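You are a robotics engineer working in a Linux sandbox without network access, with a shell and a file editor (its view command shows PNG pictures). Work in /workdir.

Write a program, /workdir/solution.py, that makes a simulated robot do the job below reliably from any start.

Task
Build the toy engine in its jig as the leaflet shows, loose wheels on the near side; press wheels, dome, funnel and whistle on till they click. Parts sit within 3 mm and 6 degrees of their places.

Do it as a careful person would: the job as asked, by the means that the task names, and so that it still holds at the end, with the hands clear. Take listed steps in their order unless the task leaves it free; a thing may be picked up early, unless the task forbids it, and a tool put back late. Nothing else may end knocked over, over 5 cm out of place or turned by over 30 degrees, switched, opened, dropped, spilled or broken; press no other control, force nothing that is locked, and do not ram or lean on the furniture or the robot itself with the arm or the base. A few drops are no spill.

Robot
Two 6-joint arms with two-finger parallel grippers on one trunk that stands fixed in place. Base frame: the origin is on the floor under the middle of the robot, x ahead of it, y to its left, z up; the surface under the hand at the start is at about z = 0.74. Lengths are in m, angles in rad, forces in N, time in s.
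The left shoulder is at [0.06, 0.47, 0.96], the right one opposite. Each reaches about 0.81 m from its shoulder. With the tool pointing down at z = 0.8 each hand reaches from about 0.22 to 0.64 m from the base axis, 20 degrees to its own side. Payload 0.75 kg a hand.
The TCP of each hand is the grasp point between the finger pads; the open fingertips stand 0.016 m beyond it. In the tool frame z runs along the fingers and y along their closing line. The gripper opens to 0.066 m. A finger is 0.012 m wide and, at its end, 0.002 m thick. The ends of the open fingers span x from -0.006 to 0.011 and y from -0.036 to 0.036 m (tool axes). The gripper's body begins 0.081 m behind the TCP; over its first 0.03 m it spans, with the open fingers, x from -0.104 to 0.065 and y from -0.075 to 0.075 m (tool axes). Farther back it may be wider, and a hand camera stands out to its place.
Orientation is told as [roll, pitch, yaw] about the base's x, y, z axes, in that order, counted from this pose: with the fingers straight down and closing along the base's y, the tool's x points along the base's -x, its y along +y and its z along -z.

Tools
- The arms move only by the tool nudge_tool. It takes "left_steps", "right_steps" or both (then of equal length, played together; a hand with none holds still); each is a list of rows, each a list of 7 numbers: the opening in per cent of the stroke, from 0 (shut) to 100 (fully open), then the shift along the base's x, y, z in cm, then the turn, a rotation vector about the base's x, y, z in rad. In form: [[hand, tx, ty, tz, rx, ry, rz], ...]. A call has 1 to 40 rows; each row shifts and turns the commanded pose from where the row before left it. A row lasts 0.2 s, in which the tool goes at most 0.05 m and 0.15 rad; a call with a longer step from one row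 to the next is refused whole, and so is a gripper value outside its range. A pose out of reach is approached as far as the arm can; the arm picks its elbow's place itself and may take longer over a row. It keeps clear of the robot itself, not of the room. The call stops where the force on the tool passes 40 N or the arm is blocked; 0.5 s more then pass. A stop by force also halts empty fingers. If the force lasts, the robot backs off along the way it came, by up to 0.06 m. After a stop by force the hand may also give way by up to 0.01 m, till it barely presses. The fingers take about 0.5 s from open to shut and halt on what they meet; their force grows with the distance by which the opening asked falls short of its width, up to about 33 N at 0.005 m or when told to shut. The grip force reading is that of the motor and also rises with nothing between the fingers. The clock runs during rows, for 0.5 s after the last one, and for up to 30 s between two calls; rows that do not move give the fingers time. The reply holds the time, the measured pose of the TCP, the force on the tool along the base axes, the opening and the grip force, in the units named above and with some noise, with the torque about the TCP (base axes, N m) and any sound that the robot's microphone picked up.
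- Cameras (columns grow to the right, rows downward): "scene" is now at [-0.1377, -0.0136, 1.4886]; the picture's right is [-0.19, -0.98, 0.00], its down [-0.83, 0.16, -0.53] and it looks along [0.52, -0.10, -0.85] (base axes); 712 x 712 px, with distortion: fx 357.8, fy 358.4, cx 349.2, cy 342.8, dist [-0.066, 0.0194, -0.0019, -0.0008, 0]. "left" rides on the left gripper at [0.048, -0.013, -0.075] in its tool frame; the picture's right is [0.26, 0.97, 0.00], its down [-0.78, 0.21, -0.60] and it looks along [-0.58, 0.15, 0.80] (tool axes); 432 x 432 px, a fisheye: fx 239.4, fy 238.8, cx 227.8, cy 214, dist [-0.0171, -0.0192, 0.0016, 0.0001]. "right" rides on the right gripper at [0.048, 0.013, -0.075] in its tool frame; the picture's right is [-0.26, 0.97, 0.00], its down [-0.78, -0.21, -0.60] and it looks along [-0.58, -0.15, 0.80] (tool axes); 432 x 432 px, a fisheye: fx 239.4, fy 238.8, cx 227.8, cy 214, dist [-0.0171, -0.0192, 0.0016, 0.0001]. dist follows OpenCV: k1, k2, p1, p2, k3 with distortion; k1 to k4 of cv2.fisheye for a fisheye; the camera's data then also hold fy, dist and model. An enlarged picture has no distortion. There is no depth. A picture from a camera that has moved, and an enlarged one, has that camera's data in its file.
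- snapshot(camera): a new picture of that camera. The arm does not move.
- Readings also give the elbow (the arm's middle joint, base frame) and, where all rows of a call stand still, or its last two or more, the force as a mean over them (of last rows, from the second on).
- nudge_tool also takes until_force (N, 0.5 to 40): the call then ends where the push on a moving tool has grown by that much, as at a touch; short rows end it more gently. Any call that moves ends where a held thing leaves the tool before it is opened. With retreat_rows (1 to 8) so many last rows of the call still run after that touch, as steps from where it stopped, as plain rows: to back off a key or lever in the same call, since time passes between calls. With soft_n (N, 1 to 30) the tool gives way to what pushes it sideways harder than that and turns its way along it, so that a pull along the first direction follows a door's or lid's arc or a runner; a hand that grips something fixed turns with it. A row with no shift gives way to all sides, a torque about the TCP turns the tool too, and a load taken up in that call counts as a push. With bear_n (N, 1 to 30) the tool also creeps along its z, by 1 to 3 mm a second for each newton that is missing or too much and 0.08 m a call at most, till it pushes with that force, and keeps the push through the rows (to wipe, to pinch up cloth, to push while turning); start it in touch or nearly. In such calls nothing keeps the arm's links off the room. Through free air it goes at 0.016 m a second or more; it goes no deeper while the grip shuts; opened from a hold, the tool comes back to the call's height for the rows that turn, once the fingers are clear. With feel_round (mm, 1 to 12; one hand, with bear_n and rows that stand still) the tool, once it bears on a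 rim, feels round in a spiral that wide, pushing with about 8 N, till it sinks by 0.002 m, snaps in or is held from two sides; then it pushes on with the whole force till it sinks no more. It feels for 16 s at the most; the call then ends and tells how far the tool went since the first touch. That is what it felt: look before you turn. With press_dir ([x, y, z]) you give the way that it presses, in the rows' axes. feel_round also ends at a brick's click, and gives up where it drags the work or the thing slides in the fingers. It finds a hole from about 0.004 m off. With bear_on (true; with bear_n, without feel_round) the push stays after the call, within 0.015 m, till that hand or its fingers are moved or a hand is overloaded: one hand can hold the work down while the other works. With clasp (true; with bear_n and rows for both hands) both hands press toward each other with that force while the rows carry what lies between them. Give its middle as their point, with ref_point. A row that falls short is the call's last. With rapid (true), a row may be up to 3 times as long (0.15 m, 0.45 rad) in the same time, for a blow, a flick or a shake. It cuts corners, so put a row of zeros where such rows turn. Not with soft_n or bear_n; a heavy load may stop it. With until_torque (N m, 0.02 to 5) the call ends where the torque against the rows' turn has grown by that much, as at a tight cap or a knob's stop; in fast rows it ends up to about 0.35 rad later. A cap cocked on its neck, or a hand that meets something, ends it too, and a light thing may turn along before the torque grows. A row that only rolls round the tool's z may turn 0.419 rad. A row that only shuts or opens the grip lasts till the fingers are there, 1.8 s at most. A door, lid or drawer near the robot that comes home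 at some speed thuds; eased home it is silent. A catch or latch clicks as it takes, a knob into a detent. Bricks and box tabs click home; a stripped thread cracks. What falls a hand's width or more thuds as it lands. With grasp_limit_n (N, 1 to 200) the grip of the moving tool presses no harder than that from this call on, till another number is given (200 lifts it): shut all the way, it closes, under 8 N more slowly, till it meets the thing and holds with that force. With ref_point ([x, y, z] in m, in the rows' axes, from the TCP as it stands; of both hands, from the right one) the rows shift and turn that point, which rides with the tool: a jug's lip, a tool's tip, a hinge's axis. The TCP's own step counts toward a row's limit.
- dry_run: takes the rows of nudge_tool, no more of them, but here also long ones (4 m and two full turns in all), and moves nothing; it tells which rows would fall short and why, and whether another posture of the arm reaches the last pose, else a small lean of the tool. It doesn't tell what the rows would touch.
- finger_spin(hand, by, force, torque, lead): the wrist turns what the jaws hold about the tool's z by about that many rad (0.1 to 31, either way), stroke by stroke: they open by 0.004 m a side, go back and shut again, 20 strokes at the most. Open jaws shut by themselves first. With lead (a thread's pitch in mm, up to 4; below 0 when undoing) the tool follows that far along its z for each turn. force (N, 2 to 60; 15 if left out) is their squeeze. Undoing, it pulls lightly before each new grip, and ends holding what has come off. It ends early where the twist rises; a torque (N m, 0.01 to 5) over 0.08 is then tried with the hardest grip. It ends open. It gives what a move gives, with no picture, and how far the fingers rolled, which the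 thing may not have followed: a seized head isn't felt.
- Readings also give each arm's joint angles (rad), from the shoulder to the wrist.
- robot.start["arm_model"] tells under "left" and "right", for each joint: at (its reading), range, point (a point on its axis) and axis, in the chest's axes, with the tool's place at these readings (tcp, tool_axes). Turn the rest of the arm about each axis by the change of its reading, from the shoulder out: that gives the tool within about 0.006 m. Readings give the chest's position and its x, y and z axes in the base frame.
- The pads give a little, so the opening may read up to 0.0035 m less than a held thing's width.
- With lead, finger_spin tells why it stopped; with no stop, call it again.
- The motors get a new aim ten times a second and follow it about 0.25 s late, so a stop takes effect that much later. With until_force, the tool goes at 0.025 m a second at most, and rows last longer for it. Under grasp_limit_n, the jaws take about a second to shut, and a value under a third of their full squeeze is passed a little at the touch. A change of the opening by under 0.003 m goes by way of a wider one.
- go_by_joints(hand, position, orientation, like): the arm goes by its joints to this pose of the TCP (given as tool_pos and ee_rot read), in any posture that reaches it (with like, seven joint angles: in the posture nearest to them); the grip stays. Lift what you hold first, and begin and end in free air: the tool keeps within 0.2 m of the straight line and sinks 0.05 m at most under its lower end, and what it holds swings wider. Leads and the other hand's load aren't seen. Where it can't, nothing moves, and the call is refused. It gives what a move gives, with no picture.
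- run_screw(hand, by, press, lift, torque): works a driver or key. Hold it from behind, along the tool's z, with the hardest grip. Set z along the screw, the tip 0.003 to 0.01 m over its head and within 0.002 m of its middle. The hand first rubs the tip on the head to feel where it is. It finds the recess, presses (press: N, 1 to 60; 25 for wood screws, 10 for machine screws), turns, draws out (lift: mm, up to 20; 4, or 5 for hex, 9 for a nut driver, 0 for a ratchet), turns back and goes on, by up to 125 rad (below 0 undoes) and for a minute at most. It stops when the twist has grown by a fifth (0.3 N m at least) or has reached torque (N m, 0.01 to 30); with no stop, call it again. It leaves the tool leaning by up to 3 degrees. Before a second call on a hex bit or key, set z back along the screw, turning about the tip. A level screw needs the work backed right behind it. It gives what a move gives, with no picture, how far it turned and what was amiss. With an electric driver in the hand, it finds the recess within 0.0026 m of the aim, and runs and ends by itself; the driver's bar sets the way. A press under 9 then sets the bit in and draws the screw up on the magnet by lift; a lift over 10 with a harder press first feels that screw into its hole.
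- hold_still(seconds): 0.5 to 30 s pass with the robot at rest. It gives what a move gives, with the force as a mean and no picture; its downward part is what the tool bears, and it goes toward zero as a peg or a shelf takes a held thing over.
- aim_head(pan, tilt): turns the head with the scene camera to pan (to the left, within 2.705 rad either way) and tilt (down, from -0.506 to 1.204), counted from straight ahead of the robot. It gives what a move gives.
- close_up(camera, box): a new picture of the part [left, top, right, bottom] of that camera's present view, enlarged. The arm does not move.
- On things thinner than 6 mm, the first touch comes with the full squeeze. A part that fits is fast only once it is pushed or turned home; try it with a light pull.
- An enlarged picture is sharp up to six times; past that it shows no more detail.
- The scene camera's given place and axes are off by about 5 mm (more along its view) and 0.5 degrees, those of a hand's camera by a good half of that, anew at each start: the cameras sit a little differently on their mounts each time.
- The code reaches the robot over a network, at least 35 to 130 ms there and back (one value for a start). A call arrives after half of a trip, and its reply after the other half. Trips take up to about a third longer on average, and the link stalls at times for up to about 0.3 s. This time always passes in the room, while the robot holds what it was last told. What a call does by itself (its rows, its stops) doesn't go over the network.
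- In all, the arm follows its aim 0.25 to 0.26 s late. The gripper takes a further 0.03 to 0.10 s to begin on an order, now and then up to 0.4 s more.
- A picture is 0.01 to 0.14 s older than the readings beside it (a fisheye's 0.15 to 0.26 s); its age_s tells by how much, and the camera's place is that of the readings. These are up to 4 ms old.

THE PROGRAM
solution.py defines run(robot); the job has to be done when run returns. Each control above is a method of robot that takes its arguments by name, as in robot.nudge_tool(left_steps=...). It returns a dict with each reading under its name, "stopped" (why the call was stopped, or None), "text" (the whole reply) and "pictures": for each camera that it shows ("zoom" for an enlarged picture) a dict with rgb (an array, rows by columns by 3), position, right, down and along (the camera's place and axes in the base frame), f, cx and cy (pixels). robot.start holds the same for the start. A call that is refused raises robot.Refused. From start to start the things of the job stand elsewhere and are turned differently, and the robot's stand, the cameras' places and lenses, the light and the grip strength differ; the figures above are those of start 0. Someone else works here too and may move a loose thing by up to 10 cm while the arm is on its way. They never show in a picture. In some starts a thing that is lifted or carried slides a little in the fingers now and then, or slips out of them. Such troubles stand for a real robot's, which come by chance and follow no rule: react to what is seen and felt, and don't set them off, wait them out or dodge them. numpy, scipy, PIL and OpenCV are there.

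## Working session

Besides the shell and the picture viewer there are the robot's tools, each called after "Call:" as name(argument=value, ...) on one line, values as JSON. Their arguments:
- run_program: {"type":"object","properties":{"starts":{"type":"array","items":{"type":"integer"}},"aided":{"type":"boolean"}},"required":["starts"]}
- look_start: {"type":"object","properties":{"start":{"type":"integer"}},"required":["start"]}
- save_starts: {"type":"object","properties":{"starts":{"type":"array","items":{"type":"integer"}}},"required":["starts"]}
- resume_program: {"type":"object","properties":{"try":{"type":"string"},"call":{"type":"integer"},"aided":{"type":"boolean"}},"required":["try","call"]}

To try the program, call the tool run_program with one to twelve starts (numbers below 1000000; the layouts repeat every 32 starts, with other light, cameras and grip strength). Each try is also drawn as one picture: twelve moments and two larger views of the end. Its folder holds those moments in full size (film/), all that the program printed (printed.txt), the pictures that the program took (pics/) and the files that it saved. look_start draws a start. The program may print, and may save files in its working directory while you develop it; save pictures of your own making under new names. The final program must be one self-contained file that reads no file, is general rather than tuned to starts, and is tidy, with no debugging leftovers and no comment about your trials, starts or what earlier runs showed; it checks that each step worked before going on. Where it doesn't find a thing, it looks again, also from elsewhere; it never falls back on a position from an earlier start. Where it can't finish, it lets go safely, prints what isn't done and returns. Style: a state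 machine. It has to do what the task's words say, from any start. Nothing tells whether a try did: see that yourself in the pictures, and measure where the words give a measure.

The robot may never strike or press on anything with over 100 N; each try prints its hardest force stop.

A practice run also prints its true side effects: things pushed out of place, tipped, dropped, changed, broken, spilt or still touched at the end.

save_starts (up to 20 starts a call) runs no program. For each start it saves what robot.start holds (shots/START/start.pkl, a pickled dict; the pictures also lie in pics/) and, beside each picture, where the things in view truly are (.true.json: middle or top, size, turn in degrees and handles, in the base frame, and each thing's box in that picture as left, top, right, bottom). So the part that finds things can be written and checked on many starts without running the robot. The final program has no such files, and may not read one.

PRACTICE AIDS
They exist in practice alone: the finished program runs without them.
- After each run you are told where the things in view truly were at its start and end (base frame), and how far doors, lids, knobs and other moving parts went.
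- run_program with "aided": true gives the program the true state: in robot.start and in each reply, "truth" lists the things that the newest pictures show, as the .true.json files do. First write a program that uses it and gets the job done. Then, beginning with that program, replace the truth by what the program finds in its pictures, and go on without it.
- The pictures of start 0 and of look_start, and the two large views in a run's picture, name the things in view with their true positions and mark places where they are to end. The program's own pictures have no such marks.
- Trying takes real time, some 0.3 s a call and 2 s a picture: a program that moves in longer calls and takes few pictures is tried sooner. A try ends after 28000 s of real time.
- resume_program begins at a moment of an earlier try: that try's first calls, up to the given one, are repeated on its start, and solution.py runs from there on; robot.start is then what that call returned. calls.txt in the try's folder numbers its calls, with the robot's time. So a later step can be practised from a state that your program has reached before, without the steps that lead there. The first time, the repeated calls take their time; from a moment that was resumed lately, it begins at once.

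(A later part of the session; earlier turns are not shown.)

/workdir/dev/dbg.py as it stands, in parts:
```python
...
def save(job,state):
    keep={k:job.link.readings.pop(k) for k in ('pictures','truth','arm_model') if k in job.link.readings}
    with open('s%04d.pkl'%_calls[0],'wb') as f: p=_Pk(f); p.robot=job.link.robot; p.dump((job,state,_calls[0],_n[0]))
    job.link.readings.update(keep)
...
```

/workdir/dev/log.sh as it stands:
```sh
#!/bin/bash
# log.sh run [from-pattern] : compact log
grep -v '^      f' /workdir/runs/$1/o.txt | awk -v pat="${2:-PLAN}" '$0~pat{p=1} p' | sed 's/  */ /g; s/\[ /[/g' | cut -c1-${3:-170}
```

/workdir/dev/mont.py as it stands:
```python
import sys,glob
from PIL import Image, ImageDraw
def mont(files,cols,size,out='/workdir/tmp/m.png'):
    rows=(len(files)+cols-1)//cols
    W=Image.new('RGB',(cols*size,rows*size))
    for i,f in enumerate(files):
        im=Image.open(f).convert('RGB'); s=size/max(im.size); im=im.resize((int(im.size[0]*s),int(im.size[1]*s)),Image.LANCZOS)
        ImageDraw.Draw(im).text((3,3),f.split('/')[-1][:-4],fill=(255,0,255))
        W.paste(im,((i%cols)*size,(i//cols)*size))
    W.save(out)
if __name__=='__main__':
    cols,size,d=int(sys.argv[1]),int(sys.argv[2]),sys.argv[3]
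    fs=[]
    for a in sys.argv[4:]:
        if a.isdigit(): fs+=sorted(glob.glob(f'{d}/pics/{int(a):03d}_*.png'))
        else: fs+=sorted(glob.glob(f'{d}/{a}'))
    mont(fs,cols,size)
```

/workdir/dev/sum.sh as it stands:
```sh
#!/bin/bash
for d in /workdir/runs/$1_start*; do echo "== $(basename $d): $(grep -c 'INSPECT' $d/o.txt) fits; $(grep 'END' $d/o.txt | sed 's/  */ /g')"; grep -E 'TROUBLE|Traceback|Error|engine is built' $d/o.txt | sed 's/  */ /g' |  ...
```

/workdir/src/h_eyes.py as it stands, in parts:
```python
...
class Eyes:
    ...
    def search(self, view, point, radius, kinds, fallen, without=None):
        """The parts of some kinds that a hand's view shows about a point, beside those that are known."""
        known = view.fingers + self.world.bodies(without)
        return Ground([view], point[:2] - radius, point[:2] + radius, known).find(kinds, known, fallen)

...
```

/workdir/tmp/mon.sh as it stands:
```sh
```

View /workdir/tmp/m.png

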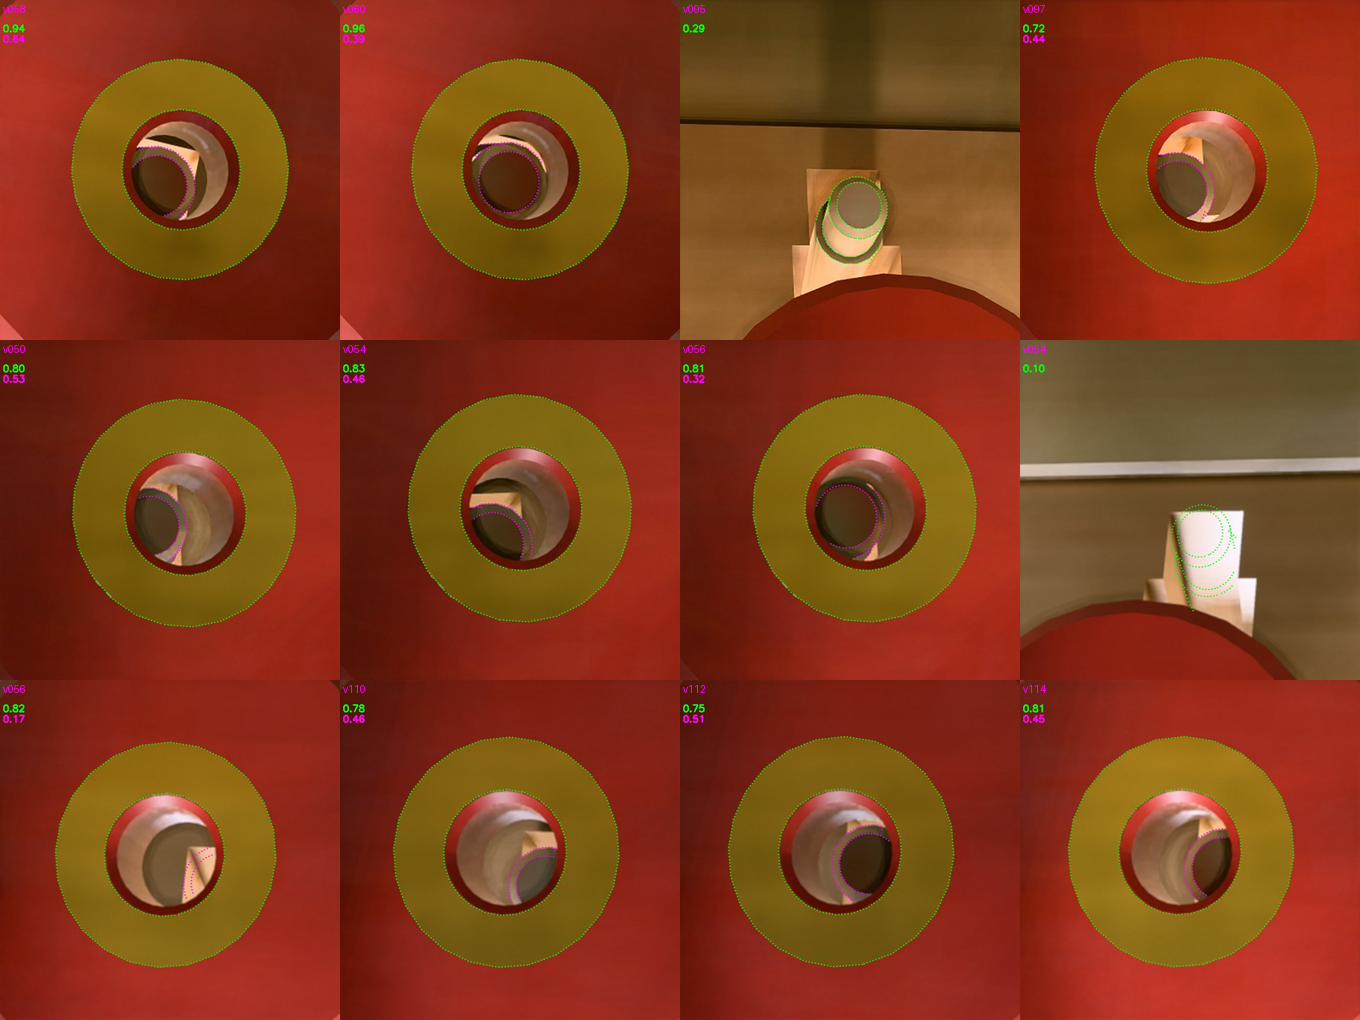

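```bash
cd /workdir; cat > dev/ax.py <<'EOF'
import sys,glob,re
for d in sorted(glob.glob('/workdir/runs/%s_start*'%sys.argv[1])):
    L=[re.sub(r'\[ ','[',re.sub(r' +',' ',l.strip())) for l in open(d+'/o.txt') if not l.startswith('      f')]
    for i,l in enumerate(L):
        if l.split(' ',1)[-1].startswith('TRUE the axle'):
            plan=[x for x in L[:i] if 'PLAN' in x][-1]; s=[x for x in L[:i] if 'settle' in x][-1]; b=[x for x in L[:i] if 'bear' in x][-1]
            print(d.split('start')[1],re.search(r'(left|right) lean \S+',plan).group(),s.split('settle')[1],b[b.index('moved'):b.index('F')],l.split('axle at')[1].replace('array','').replace(', ',','))
EOF
python3 dev/ax.py 041; dev/log.sh 041_start4 | grep -E 'PLAN|survey|TROUBLE|axle v' | cut -c1-150
```

```text
13 left lean 45>45  n 3 [-1.3 0.6 -1.7 1.8 1.8 -2.8] moved [-0.2 -0.2 -0.8]   +52 mm [(([-4.,2.,1.]),88)]
13 left lean 45>45  n 3 [-1. -0.4 -0.3 -0.2 -3.4 -0.5] moved [-0.7 -0.1 -0.8]   +0 mm [(([-5.,2.,0.]),90)]
13 left lean 45>47  n 3 [-0.4 -0.4 -1.5 -4.3 -0. 3.4] moved [-0.1 -0. 0.1]   -52 mm [(([-3.,2.,1.]),87)]
2 left lean 45>45  n 3 [-1.2 0.8 -1.7 5.5 -3.9 2.3] moved [0.2 -0.2 0.1]   +52 mm [(([55.,-2.,0.]),0)]
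2 left lean 45>45  n 3 [-1.5 0. -1.5 3.3 -3.2 0.9] moved [-0.8 0.1 -0.9]   +0 mm [(([-1.,-3.,1.]),88)]
2 left lean 45>45  n 3 [-0.9 -0.3 -1.1 6.6 -3.2 0.7] moved [-0. -0.1 0. ]   -52 mm [(([-2.,-3.,0.]),89)]
4 right lean 45>45  n 3 [-0.4 0.4 -1.2 -0.3 -11.2 -3. ] moved [-0.7 -1.3 -0.3]   +52 mm [(([-9.,1.,1.]),88)]
4 left lean 54>46  n 3 [-1.4 -0. -0.8 4.3 -5.4 -6.2] moved [-1. -0.7 -1. ]   +0 mm [(([-8.,1.,0.]),88)]
4 right lean 54>39  n 3 [0.8 -0.4 1.4 6.9 -6.3 -0. ] moved [-3.8 0.3 -4.6]   -52 mm [(([-6.,2.,9.]),93)]
4 right lean 45>45  n 3 [-0.6 0.8 -1. 4.7 -9. -4.1] moved [0.1 0. 0. ]   +0 mm [(([66.,-2.,0.]),0)]
4 right lean 45>45  n 3 [-1.2 0.3 -1.2 -1. -4.7 2.2] moved [-0. -0.6 -0.4]   +52 mm [(([-8.,2.,1.]),87)]
4 right lean 45>45  n 3 [-1.7 1.1 -1.5 2.9 -4.2 -1.4] moved [0.1 0. 0.1]   +0 mm [(([-7.,1.,1.]),87)]
4 right lean 45>47  n 3 [-1.5 0.5 -1.1 -2.9 -4. 5.1] moved [0. -0.1 -0.1]   -52 mm [(([-8.,1.,0.]),88)]
5 left lean 45>45  n 3 [-0.9 -0.7 -1.3 -1.2 -6.2 -0.9] moved [-0.9 0.2 0. ]   +52 mm [(([4.,-12.,1.]),88)]
5 left lean 45>45  n 3 [-1.2 -0.4 -1.3 -1.6 -9.4 -2. ] moved [-0.1 0. -0.2]   +0 mm [(([4.,-12.,0.]),88)]
5 left lean 45>45  n 3 [-1.1 -0.6 -1.1 2.7 -5.6 1.1] moved [-0.1 0.2 -0.1]   -52 mm [(([5.,-12.,1.]),88)]
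7 left lean 45>45  n 3 [-0.8 -0.2 -1.1 -3.3 -0.1 -2.6] moved [-0.9 0.3 -0.6]   +52 mm [(([6.,1.,0.]),89)]
7 left lean 45>45  n 3 [-1.7 0.1 -1.2 8.5 -6.8 -3.3] moved [-0. 0.1 0.4]   +0 mm [(([6.,1.,1.]),88)]
7 left lean 45>45  n 3 [-0.8 -1. 0.5 -3.5 2.5 -1.9] moved [-0. -0.1 0. ]   -52 mm [(([5.,1.,0.]),90)]
9 left lean 45>45  n 3 [-0.7 0.2 -0.9 7.3 -1.3 -1.6] moved [-0.5 0.4 -0.7]   +52 mm [(([0.,9.,0.]),89)]
9 right lean 54>39  n 3 [-2.3 0.7 -0.6 3.3 -1.2 6.2] moved [-0. 0. -0.3]   +0 mm [(([0.,9.,0.]),89)]
9 right lean 63>27  n 3 [-0.6 -0.2 -0.4 4.6 -6.1 2.3] moved [-0.1 0. -0.5]   -52 mm [(([0.,9.,0.]),90)]
 136 PLAN s55 [the axle at +52 mm] axle at [254. 157.] right lean 45>45 w 8.0 cost 1.0+1.2 FIT 4s
 156 locate axle v24 0.95/81 True [1.5 -0.6 1.3 0. 0. 0. ]
 159 locate axle v25 0.97/97 True [0. -0.5 0.4 0. 0. 0. ]
 200 axle v30 0.70/136 True tip [-34. 50.8 32.3] tilt -0.7
 200 PLAN s103 [the axle at +0 mm] axle at [430. 345.] left lean 54>46 w 8.0 cost 1.4+2.2 FIT 3s
 218 locate axle v31 0.98/47 True [-0.1 -1. 0.8 0. 0. 0. ]
 220 locate axle v32 1.00/55 True [-0.1 -0.2 0.2 0. 0. 0. ]
 266 axle v37 0.81/89 True tip [-33.3 -0.8 34.1] tilt 1.4
 266 PLAN s154 [the axle at -52 mm] axle at [467. 252.] left lean 0>0 w 10.0 cost 0.0+0.0 to [277. 198.] 1s
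 275 locate axle v38 0.98/66 True [-1.3 -0.7 1.9 0. 0. 0. ]
 277 locate axle v39 0.96/81 True [0. -0.4 0.3 0. 0. 0. ]
 301 locate axle v41 0.95/80 True [0.4 -0.7 2.5 0. 0. 0. ]
 301 PLAN s182 [the axle at -52 mm] axle at [278. 197.] right lean 54>39 w 8.0 cost 1.5+1.0 FIT 1s
 316 locate axle v42 0.99/33 True [0.9 -0.4 -0.9 0. 0. 0. ]
 319 locate axle v43 0.97/55 True [0.2 -0.1 0.1 0. 0. 0. ]
 392 axle v50 0.46/112 True tip [-31.4 -53.1 40.4] tilt 8.1
 392 PLAN s268 [the wheel at +0 mm] wheel at [341. 110.] right lean 36>55 w 44.0 cost 0.7+2.1 FIT 0s
 417 axle v54 0.10/375 False tip [-33.3 -0.8 34.1] tilt 1.4
 421 TROUBLE the axle at +0 mm does not show through the wheel
 447 survey missing [] fallen []
 447 PLAN s314 [the axle at +0 mm] axle at [526. -143.] right lean 45>45 w 8.0 cost 1.0+1.3 FIT 2s
 462 locate axle v68 0.98/32 True [-1.8 -0. -0. 0. 0. 0. ]
 465 locate axle v69 0.97/49 True [0.2 0.1 -0.2 0. 0. 0. ]
 504 axle v74 0.26/104 False tip [-34. -0. 33.] tilt 0.0
 504 TROUBLE the axle at +0 mm does not sit in its place
 510 survey missing [] fallen []
 510 PLAN s369 [the axle at +52 mm] axle at [524. -205.] right lean 45>45 w 8.0 cost 1.0+1.2 FIT 3s
 527 locate axle v84 0.88/33 True [-1.2 0.5 -0.3 0. 0. 0. ]
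 530 locate axle v85 0.94/51 True [-0.4 0. 0.3 0. 0. 0. ]
 574 axle v90 0.62/118 True tip [-33.2 51.9 35.2] tilt 3.1
 574 PLAN s422 [the axle at +0 mm] axle at [510. -156.] right lean 45>45 w 8.0 cost 1.0+1.3 FIT 2s
 585 locate axle v91 0.92/38 True [-1.5 0.6 -0.5 0. 0. 0. ]
 588 locate axle v92 0.89/51 True [-0. 0. -0.3 0. 0. 0. ]
 630 axle v97 0.67/109 True tip [-33.5 -0.8 34.9] tilt 2.2
 630 PLAN s470 [the axle at -52 mm] axle at [512. -101.] right lean 45>47 w 8.0 cost 1.0+1.4 FIT 1s
 640 locate axle v98 0.90/32 True [-1.3 0.3 -0.5 0. 0. 0. ]
 642 locate axle v99 0.90/54 True [0.2 -0.1 -0.2 0. 0. 0. ]
 682 axle v104 0.70/106 True tip [-33.7 -53.6 34.1] tilt 2.0
 682 PLAN s515 [the wheel at +0 mm] wheel at [399. -576.] right lean 36>55 w 44.0 cost 0.6+2.1 FIT 0s
 708 axle v108 0.76/432 True tip [-33. -0.5 36. ] tilt 3.7
 719 TROUBLE the axle at +0 mm does not show through the wheel
```

```bash
cd /workdir; dev/log.sh 041_start4 'PLAN s182' | sed -n '8,48p' | cut -c1-130; python3 dev/mont.py 3 440 runs/041_start4 v037.jpg v044.jpg v046.jpg v048.jpg v050.jpg v074.jpg
```

```text
 330 FIT call 201 real 350
 340 engine v44 0.82/227 [-0.6 -0.8 -0.1]
 340 held v45 0.71/102 True [-2.2 -0.7 2.5 2.3 -5.2 5.1] gap 6.2
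 342 engine v46 0.78/191 [-0.5 -0.7 -0.1]
 342 held v47 0.67/99 True [-0.8 0.1 1. -5. -2.8 -1.8] gap 6.2
 344 adv True n 2 end 49.5 miss [-0. -0.6 -49.4 -2.4 -0.4 -1. ] lag [-1.1 1.6 0.4]
 347 settle n 3 [0.6 0.7 1.3 1. -0.8 -2.4]
 349 adv True n 3 end 42.0 miss [-0.5 -0.3 -42.3 -2.7 2.4 -3.7] lag [-1.3 -0.6 -0.6]
 354 adv True n 5 end 13.5 miss [-0.6 2.2 -13.1 4.6 4. 2.1] lag [1.5 -3.2 1.4]
 355 settle n 2 [-0.3 -0.2 0.9 1.4 -0.7 -2.4]
 358 adv False n 4 end 6.0 miss [-0.7 -1.5 -9.3 -3.7 5.4 1.8] lag [3.6 -0.4 4.5]
 362 engine v48 0.80/189 [-0.4 -0.3 -0. ]
 362 held v49 0.66/96 True [-0.3 -0.5 0. 2.5 0.5 8.3] gap 6.2
 365 adv True n 3 end 49.5 miss [0.2 0.3 -48.2 -2.4 -4.9 7.2] lag [-0.5 0.2 -0.3]
 365 settle n 0 [0.2 0.3 0.8 -2.4 -4.9 7.2]
 369 adv True n 5 end 42.0 miss [-0.4 -0.2 -41.3 -3.1 0.8 0.1] lag [0.6 -0.6 0.6]
 374 adv True n 5 end 13.5 miss [-1.9 0.9 -13.8 -3.5 5. 2.3] lag [5.4 -1.4 4. ]
 376 settle n 3 [-0.1 1.2 0.3 -1.7 2.6 6.6]
 381 adv True n 6 end 6.0 miss [-0.9 -0.3 -5.9 -3.6 3.3 -1.8] lag [11.6 -4.7 7.8]
 384 adv True n 4 end 3.0 miss [-2. 1.1 -3.1 -2. 7.9 2.3] lag [17.5 -6.4 11.6]
 387 settle n 3 [0.8 -0.4 1.4 6.9 -6.3 -0. ]
 388 bear [-6. 0.03 0. ] moved [-3.8 0.3 -4.6] F [6.1, -0.2, 5.0]
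 390 gap 30.0 -> 30.1
 391 INSPECT call 266 real 424
 391 TRUE the axle at -52 mm [(array([-6., 2., 9.]), 93)]
 392 engine v50 0.76/190 [0.2 -0.6 1.2]
 392 axle v50 0.46/112 True tip [-31.4 -53.1 40.4] tilt 8.1
 392 PLAN s268 [the wheel at +0 mm] wheel at [341. 110.] right lean 36>55 w 44.0 cost 0.7+2.1 FIT 0s
 392 PICK call 268 real 426
 400 locate wheel v51 1.00/55 True [0.9 -0.3 0.7 0. 0. 0. ]
 403 locate wheel v52 1.00/72 True [0.1 -0.1 0.3 0. 0. 0. ]
 406 settle n 2 [-0.9 -1. -0.3 0.7 6.2 3.1]
 406 settle n 1 [0.1 0.4 -0.6 2.7 2.2 3.2]
 408 gap 0.0 -> 42.7
 409 FIT call 280 real 442
 417 engine v53 0.69/203 [0.2 0.5 1. ]
 417 held v53 0.91/45 True [0.2 0. 0.8 -2.2 -7.5 4.5] gap 42.7
 417 axle v54 0.10/375 False tip [-33.3 -0.8 34.1] tilt 1.4
 420 settle n 1 [1. 0.4 0.7 0.1 -4.1 3.8]
 421 bore v56 0.17/77 False tip in wheel [0.7 -0.6 -10.3] in jig [-33.3 -0.8 34.1]
 421 TROUBLE the axle at +0 mm does not show through the wheel
```

View /workdir/tmp/m.png

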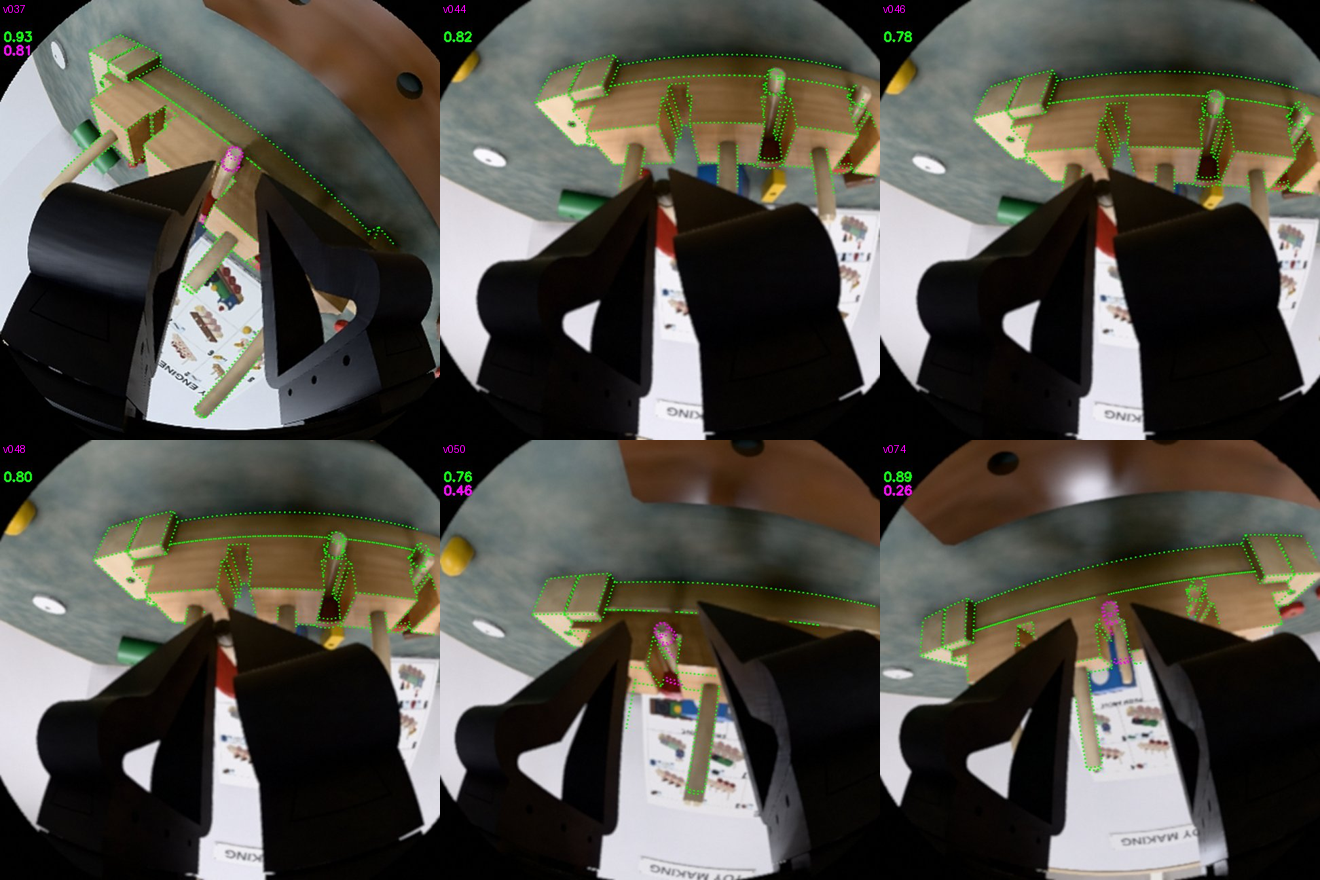

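```bash
cd /workdir; dev/log.sh 041_start5 'keeper at .52' | grep -vE 'engine v|locate|PICK|FIT call' | head -60 | cut -c1-130;  dev/log.sh 041_start13 'keeper at .52' | grep -E 'PLAN|held|False|TROUBLE|gap' | head -22 | cut -c1-130
```

```text
 648 PLAN s491 [the keeper at +52 mm] keeper at [241. 176.] left lean 12>12 w 39.6 cost 0.2+1.1 FIT 2s
 670 settle n 0 [0. 0.3 -0.2 1.8 -1. 1.7]
 671 settle n 1 [1. -0.9 0.1 -3.4 -3.4 4.6]
 672 gap 0.0 -> 38.7
 688 held v130 0.86/47 True [-0.7 0.1 0.4 -11.7 -44.6 -0.3] gap 38.7
 690 held v131 0.90/46 True [-0.1 0.1 0. -13.2 -6.6 -9.5] gap 38.7
 692 adv True n 2 end 21.5 miss [0.7 -0.6 -19.8 -0.8 -8.4 -1.2] lag [-1.4 0.4 -1.3]
 694 settle n 3 [-0.5 0.3 0.5 -4.2 -1.6 0.4]
 698 adv False n 4 end 14.0 miss [-1. 0.7 -17.1 0. 3.5 3.4] lag [0.9 -1.7 3.6]
 701 held v132 0.87/50 True [0.5 -0.1 -1. 2. 8. 14.5] gap 38.7
 702 settle n 1 [-0.3 0.4 -1. 8. 5.4 -2.5]
 705 adv True n 4 end 14.0 miss [0.9 -0. -13.1 6.3 5.1 0.7] lag [-2.2 0.8 -2.8]
 707 adv True n 2 end 9.5 miss [-0.3 0.2 -9.6 2. 2.2 -0.8] lag [-1.4 0.4 -1.6]
 710 gap 51.3 -> 50.6
 711 INSPECT call 532 real 752
 711 TRUE the keeper at +52 mm [(array([5., -12., -0.]), 0)]
 712 PLAN s534 [the keeper at +0 mm] keeper at [342. 306.] left lean 12>12 w 39.6 cost 0.1+1.0 FIT 1s
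 724 settle n 0 [-0.4 -0.2 -0.3 -2.1 1.7 -3.8]
 724 settle n 1 [-0.2 -0.5 -0.1 -1.7 3.4 -2.8]
 726 gap 0.0 -> 39.0
 734 held v136 0.87/54 True [2.2 -0.8 0.4 27.3 48.1 28.5] gap 39.0
 737 held v137 0.73/63 True [4.5 -1.5 -3.8 14.9 120.9 12.7] gap 39.0
 740 adv False n 4 end 21.5 miss [-1.2 1.2 -23.7 29.7 18.7 5.5] lag [4. -3.2 8.3]
 744 held v138 0.80/55 True [2.2 -0.7 -2.5 16.5 46.8 7.7] gap 39.0
 746 adv False n 2 end 21.5 miss [-1.6 2. -25.8 28.5 22.4 -2.6] lag [2.1 -2.6 9.2]
 749 held v139 0.86/52 True [4.9 0.2 -5.2 24.1 117.5 29.4] gap 39.0
 751 adv False n 2 end 21.5 miss [-0.7 7. -28.7 79. 41.7 24.6] lag [2.6 -11.7 15.6]
 755 held v140 0.69/44 True [-1.2 -0.4 0.8 -5.7 -32.6 -12.8] gap 39.0
 757 adv False n 2 end 21.5 miss [-1.6 3. -26.4 -4.2 9.3 -6.2] lag [3.2 -8. 16.6]
 760 held v141 0.77/44 True [2.3 -0.2 -3.5 15.7 45.9 -9.5] gap 39.3
 763 adv False n 2 end 21.5 miss [0.1 5.4 -29.8 42.2 28.7 3.5] lag [0.7 -10.9 18.5]
 766 held v142 0.65/38 True [5. 0.4 -7.2 14.8 28.8 4.2] gap 39.0
 768 adv False n 2 end 21.5 miss [-1.1 1.8 -30.7 10.4 12.2 6.5] lag [2.8 -7.7 15.7]
 770 TROUBLE the keeper at +0 mm does not go in
 770 RECOVER call 585 real 824
 771 TROUBLE there is no place to put the keeper down
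 771 HALT
 771 END calls 586 views 142 real 826 cpu 65
 700 PLAN s571 [the keeper at +52 mm] keeper at [236. 241.] left lean 24>24 w 14.8 cost 0.4+2.3 FIT 3s
 722 gap 0.0 -> 14.2
 736 held v143 0.83/45 True [0.8 0.7 0.3 -54.3 64.6 -18.3] gap 14.2
 738 held v144 0.90/49 True [0.6 0.2 0.1 -4.1 33.2 -8. ] gap 14.2
 744 adv False n 3 end 14.0 miss [-0.7 0.3 -20.1 -1.8 5.2 7.9] lag [1.8 0.7 4.3]
 747 held v145 0.81/48 True [0.5 0.3 -0.4 -12.8 31. -19.1] gap 14.2
 753 adv False n 3 end 14.0 miss [-0.7 1.2 -21.1 12.5 11.3 5.3] lag [0.2 -1. 1. ]
 756 held v146 0.87/50 True [0.4 0.6 -0. -14.9 28. -17.1] gap 14.2
 764 adv False n 7 end 14.0 miss [0.8 0.9 -16.6 4.2 5.9 -0.1] lag [-1.5 -5.1 13. ]
 768 held v147 0.77/50 True [1.4 0. -2.2 -6.9 1.6 16.6] gap 14.2
 774 adv False n 5 end 14.0 miss [-0.2 0.4 -16.1 5.6 7.3 -2.7] lag [0.6 -1.4 3.8]
 777 held v148 0.58/60 False [0. 0. 0. 0. 0. 0.] gap 14.2
 777 TROUBLE the keeper is not in the fingers as it was
 789 held v149 1.00/53 True [-0.7 -0.3 0.9 32.5 20.6 11.8] gap 14.2
 793 adv False n 4 end -1.5 miss [0. -0.3 -1.1 -0.9 3.2 0.6] lag [0.8 1.3 4.1]
 796 gap 36.8 -> 37.3
 804 PLAN s657 [the keeper at +52 mm] keeper at [402. 271.] left lean 24>24 w 14.8 cost 0.5+2.3 FIT 3s
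 824 gap 0.0 -> 14.2
 840 held v160 0.83/49 True [-0.3 1.5 0.2 -60.4 55.8 -12.8] gap 14.3
 842 held v161 0.89/46 True [0.9 0.2 -0.4 -2.5 36.4 -26.3] gap 14.3
 848 adv False n 3 end 14.0 miss [-0.6 1.1 -19.1 6.8 8.6 3.9] lag [0.5 -2.4 4.9]
 851 held v162 0.88/53 True [0.4 0.4 0.1 -25.9 24.1 -6.3] gap 14.3
```

```bash
cd /workdir; python3 - <<'EOF'
from PIL import Image
r='/workdir/runs/041_start'
fs=[r+'5/v130.jpg',r+'5/v136.jpg',r+'5/v137.jpg',r+'13/v143.jpg',r+'13/v144.jpg',r+'13/v146.jpg']
W=Image.new('RGB',(1320,880))
for i,f in enumerate(fs): W.paste(Image.open(f).crop((170,130,510,470)).resize((440,440),Image.LANCZOS),((i%3)*440,(i//3)*440))
W.save('tmp/m.png')
EOF
```

```text
(no output)
```

View /workdir/tmp/m.png

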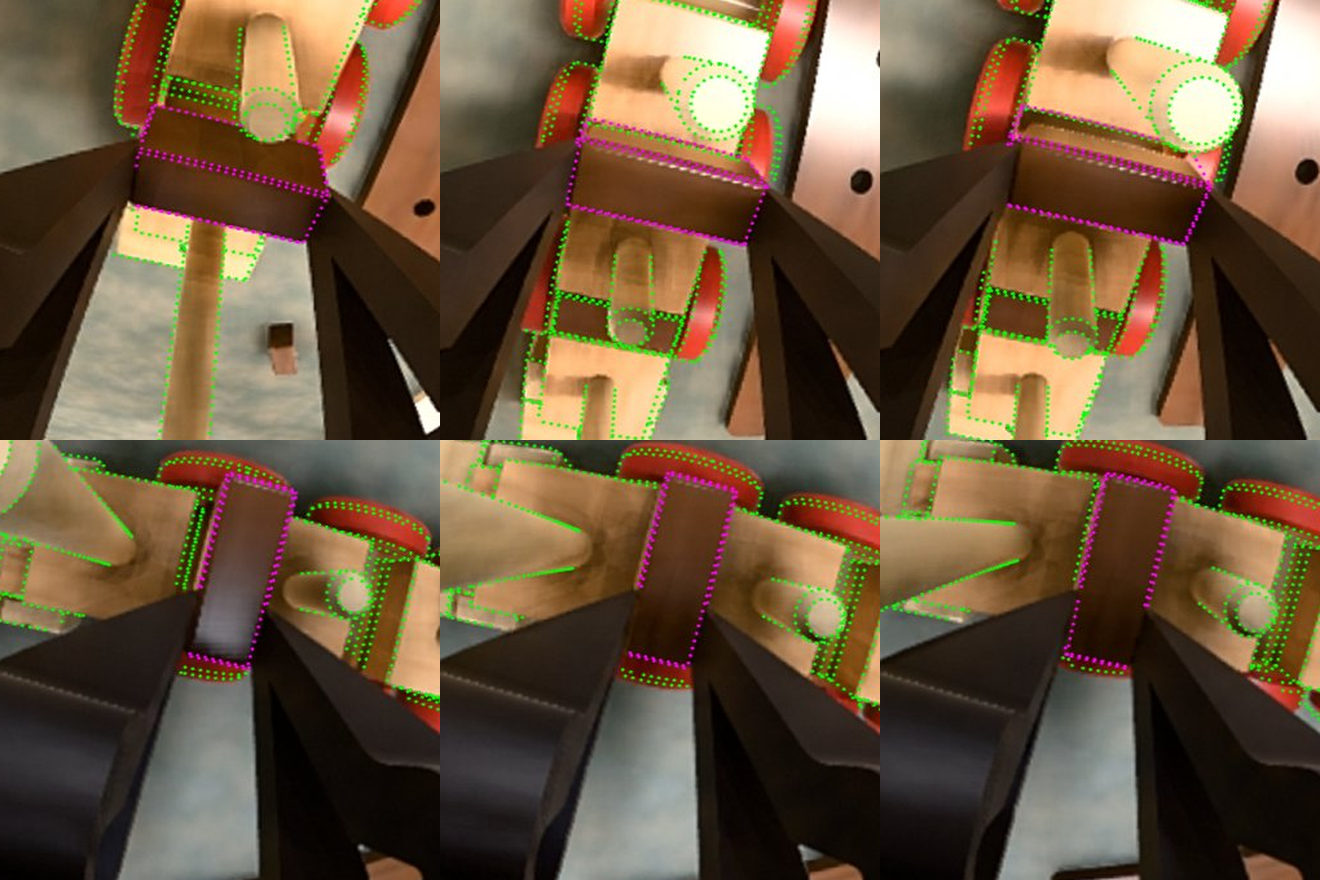

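```bash
cd /workdir; for s in 13 5; do grep -E ' T |PINCH|locate wheel' runs/041_start$s/o.txt | sed 's/  */ /g; s/\[ /[/g; s/, /,/g' | cut -c5-200 | grep -B11 'PINCH.*False' | head -12; done;  grep -E ' T |PINCH|locate wheel' runs/041_start13/o.txt | sed 's/  */ /g; s/\[ /[/g; s/, /,/g' | cut -c5-200 | tail -12
```

```text
 locate wheel v139 0.81/50 True [-0.9 0.3 -1. 0. 0. 0. ]
 T set [25.2 57.2 -36.9 35.4] [(430,773,90),(401,772,90)]
 T set [24.1 54.8 -38. 33.2] [(430,773,90),(401,772,90)]
 T [-1. 0. -2.] [24.1 54.4 -38.1 32.9] [(430,773,89),(401,773,89)]
 T [-3. 0. -4.] [24.1 54.1 -38.2 32.6] [(430,773,89),(401,773,89)]
 T [-3. 0. -4.] [24.4 53.8 -37.9 32.3] [(430,773,88),(401,774,88)]
 T [-4. 1. -8.] [25.8 52.9 -36.5 31.3] [(431,775,85),(402,777,85)]
 T [-4. 1. -12.] [27.6 52.5 -34.5 30.6] [(431,776,81),(402,780,84)]
 T gap 63.3 [27.4 52.3 -32.3 31.3] [(431,776,81),(404,780,88)]
 T [0. 0. 0.] [25.7 54.5 -31.7 34.4] [(435,774,84),(405,777,90)]
 T gap 65.8 [30.3 56.5 -31.7 34.5] [(434,773,90),(405,772,90)]
 PINCH the wheel at +52 mm False [(434,773,90),(405,772,90)]
 locate wheel v126 0.76/49 True [-1.3 0.7 0.6 0. 0. 0. ]
 T set [25.4 59.8 -37. 38. ] [(431,773,90),(401,772,90)]
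 T set [24.9 55.4 -37.4 33.2] [(431,773,90),(401,772,90)]
 T [-1. 0. -2.] [25.1 55.2 -37.1 33. ] [(431,773,90),(401,773,90)]
 T [-3. 0. -4.] [25.6 54.5 -36.6 32.2] [(431,773,88),(401,774,88)]
 T [-3. 0. -4.] [25.9 54.5 -36.3 32.2] [(431,774,87),(401,775,87)]
 T [-4. 0. -8.] [27.5 54.2 -34.7 31.7] [(432,775,84),(402,778,84)]
 T [-4. 0. -12.] [29.3 53.6 -32.8 30.9] [(432,776,80),(403,781,87)]
 T gap 64.8 [29.5 53. -31.3 30.6] [(433,776,79),(404,781,89)]
 T [0. 0. 0.] [25.8 53.1 -31.1 32.3] [(435,777,83),(405,780,90)]
 T gap 65.5 [30.5 54.6 -31. 32.1] [(435,775,84),(405,778,90)]
 PINCH the wheel at -52 mm False [(434,773,90),(405,772,90)]
 locate wheel v140 0.80/36 True [3.9 -0.2 -1. 0. 0. 0. ]
 T set [29.1 57.9 -32.8 35.8] [(434,773,90),(405,772,90)]
 T set [28.8 54.7 -33.2 32.6] [(434,773,90),(404,773,90)]
 T [-1. 0. -2.] [29.2 54.1 -32.6 31.8] [(434,773,88),(404,774,88)]
 T [-3. 0. -4.] [30.6 53.5 -31.6 30.8] [(435,774,86),(405,776,90)]
 T [-3. 0. -4.] [30.6 53.4 -31.5 30.6] [(434,774,85),(405,776,90)]
 T [-4. 1. -8.] [30.6 52.9 -31.4 29.7] [(434,774,85),(405,776,90)]
 T [-4. 2. -18.] [30.5 52.9 -31.3 29.2] [(434,774,85),(405,776,90)]
 T gap 64.2 [28.4 52.9 -31.4 29.7] [(432,774,84),(405,777,87)]
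 T [0. 0. 0.] [25.4 54.8 -32.2 32.3] [(432,773,88),(404,774,89)]
 T gap 65.9 [29.5 56. -31.8 31.8] [(432,773,90),(405,773,90)]
 PINCH the wheel at +52 mm True [(432,773,90),(405,773,90)]
```

```bash
cd /workdir; ls; wc -l src/*.py dev/*.py; ls runs | tail -20; nproc; free -g; ps aux | grep mon.sh | head
```

```text
dev
pics
runs
shots
solution.py
src
start0
tmp
    89 src/a_math.py
   160 src/b_shape.py
   188 src/c_parts.py
   281 src/d_vision.py
   303 src/e_arm.py
   186 src/f_world.py
   417 src/g_plan.py
   167 src/h_eyes.py
   321 src/i_hands.py
   124 src/j_job.py
     9 dev/an5.py
    12 dev/an6.py
    10 dev/an7.py
     7 dev/ax.py
    73 dev/base0.py
     5 dev/build.py
    49 dev/col.py
    13 dev/col2.py
    11 dev/col3.py
     6 dev/col4.py
   104 dev/dbg.py
    24 dev/det.py
    13 dev/det2.py
    12 dev/e1.py
    24 dev/e10.py
    26 dev/e11.py
    12 dev/e12.py
     9 dev/e13.py
    11 dev/e14.py
    14 dev/e15.py
    13 dev/e16.py
    20 dev/e17.py
    12 dev/e18.py
    19 dev/e19.py
    17 dev/e2.py
     9 dev/e20.py
     3 dev/e21.py
    29 dev/e3.py
    22 dev/e4.py
    22 dev/e5.py
    27 dev/e6.py
    22 dev/e7.py
     6 dev/e8.py
    27 dev/e9.py
    14 dev/ed.py
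    36 dev/fitjig.py
    20 dev/fr.py
    20 dev/fr2.py
    21 dev/fr3.py
    18 dev/kin.py
    51 dev/kin2.py
    17 dev/kin3.py
    22 dev/kin4.py
    35 dev/lib.py
    77 dev/meas.py
    29 dev/mfing.py
    26 dev/mfing2.py
    22 dev/mfing3.py
    14 dev/mfing4.py
    26 dev/mjig.py
    12 dev/mk.py
    17 dev/mont.py
    44 dev/mparts.py
    44 dev/plan_test.py
    35 dev/replay.py
   217 dev/sk.py
    34 dev/tip.py
    29 dev/x1.py
    29 dev/x2.py
  3837 total
036_start11
036_start13
036_start5
037_start13
037_start2
037_start5
037_start9
038_start13
038_start5
038_start9
039_start37
039_start41
039_start45
040_start13
041_start13
041_start2
041_start4
041_start5
041_start7
041_start9
2
               total        used        free      shared  buff/cache   available
Mem:               3           0           3           0           0           3
Swap:              0           0           0
agent     2928  0.0  0.1   5392  4228 ?        S    00:30   0:00 bash tmp/mon.sh
agent     3501  0.0  0.0   4320  2640 ?        S    00:50   0:00 grep mon.sh
```

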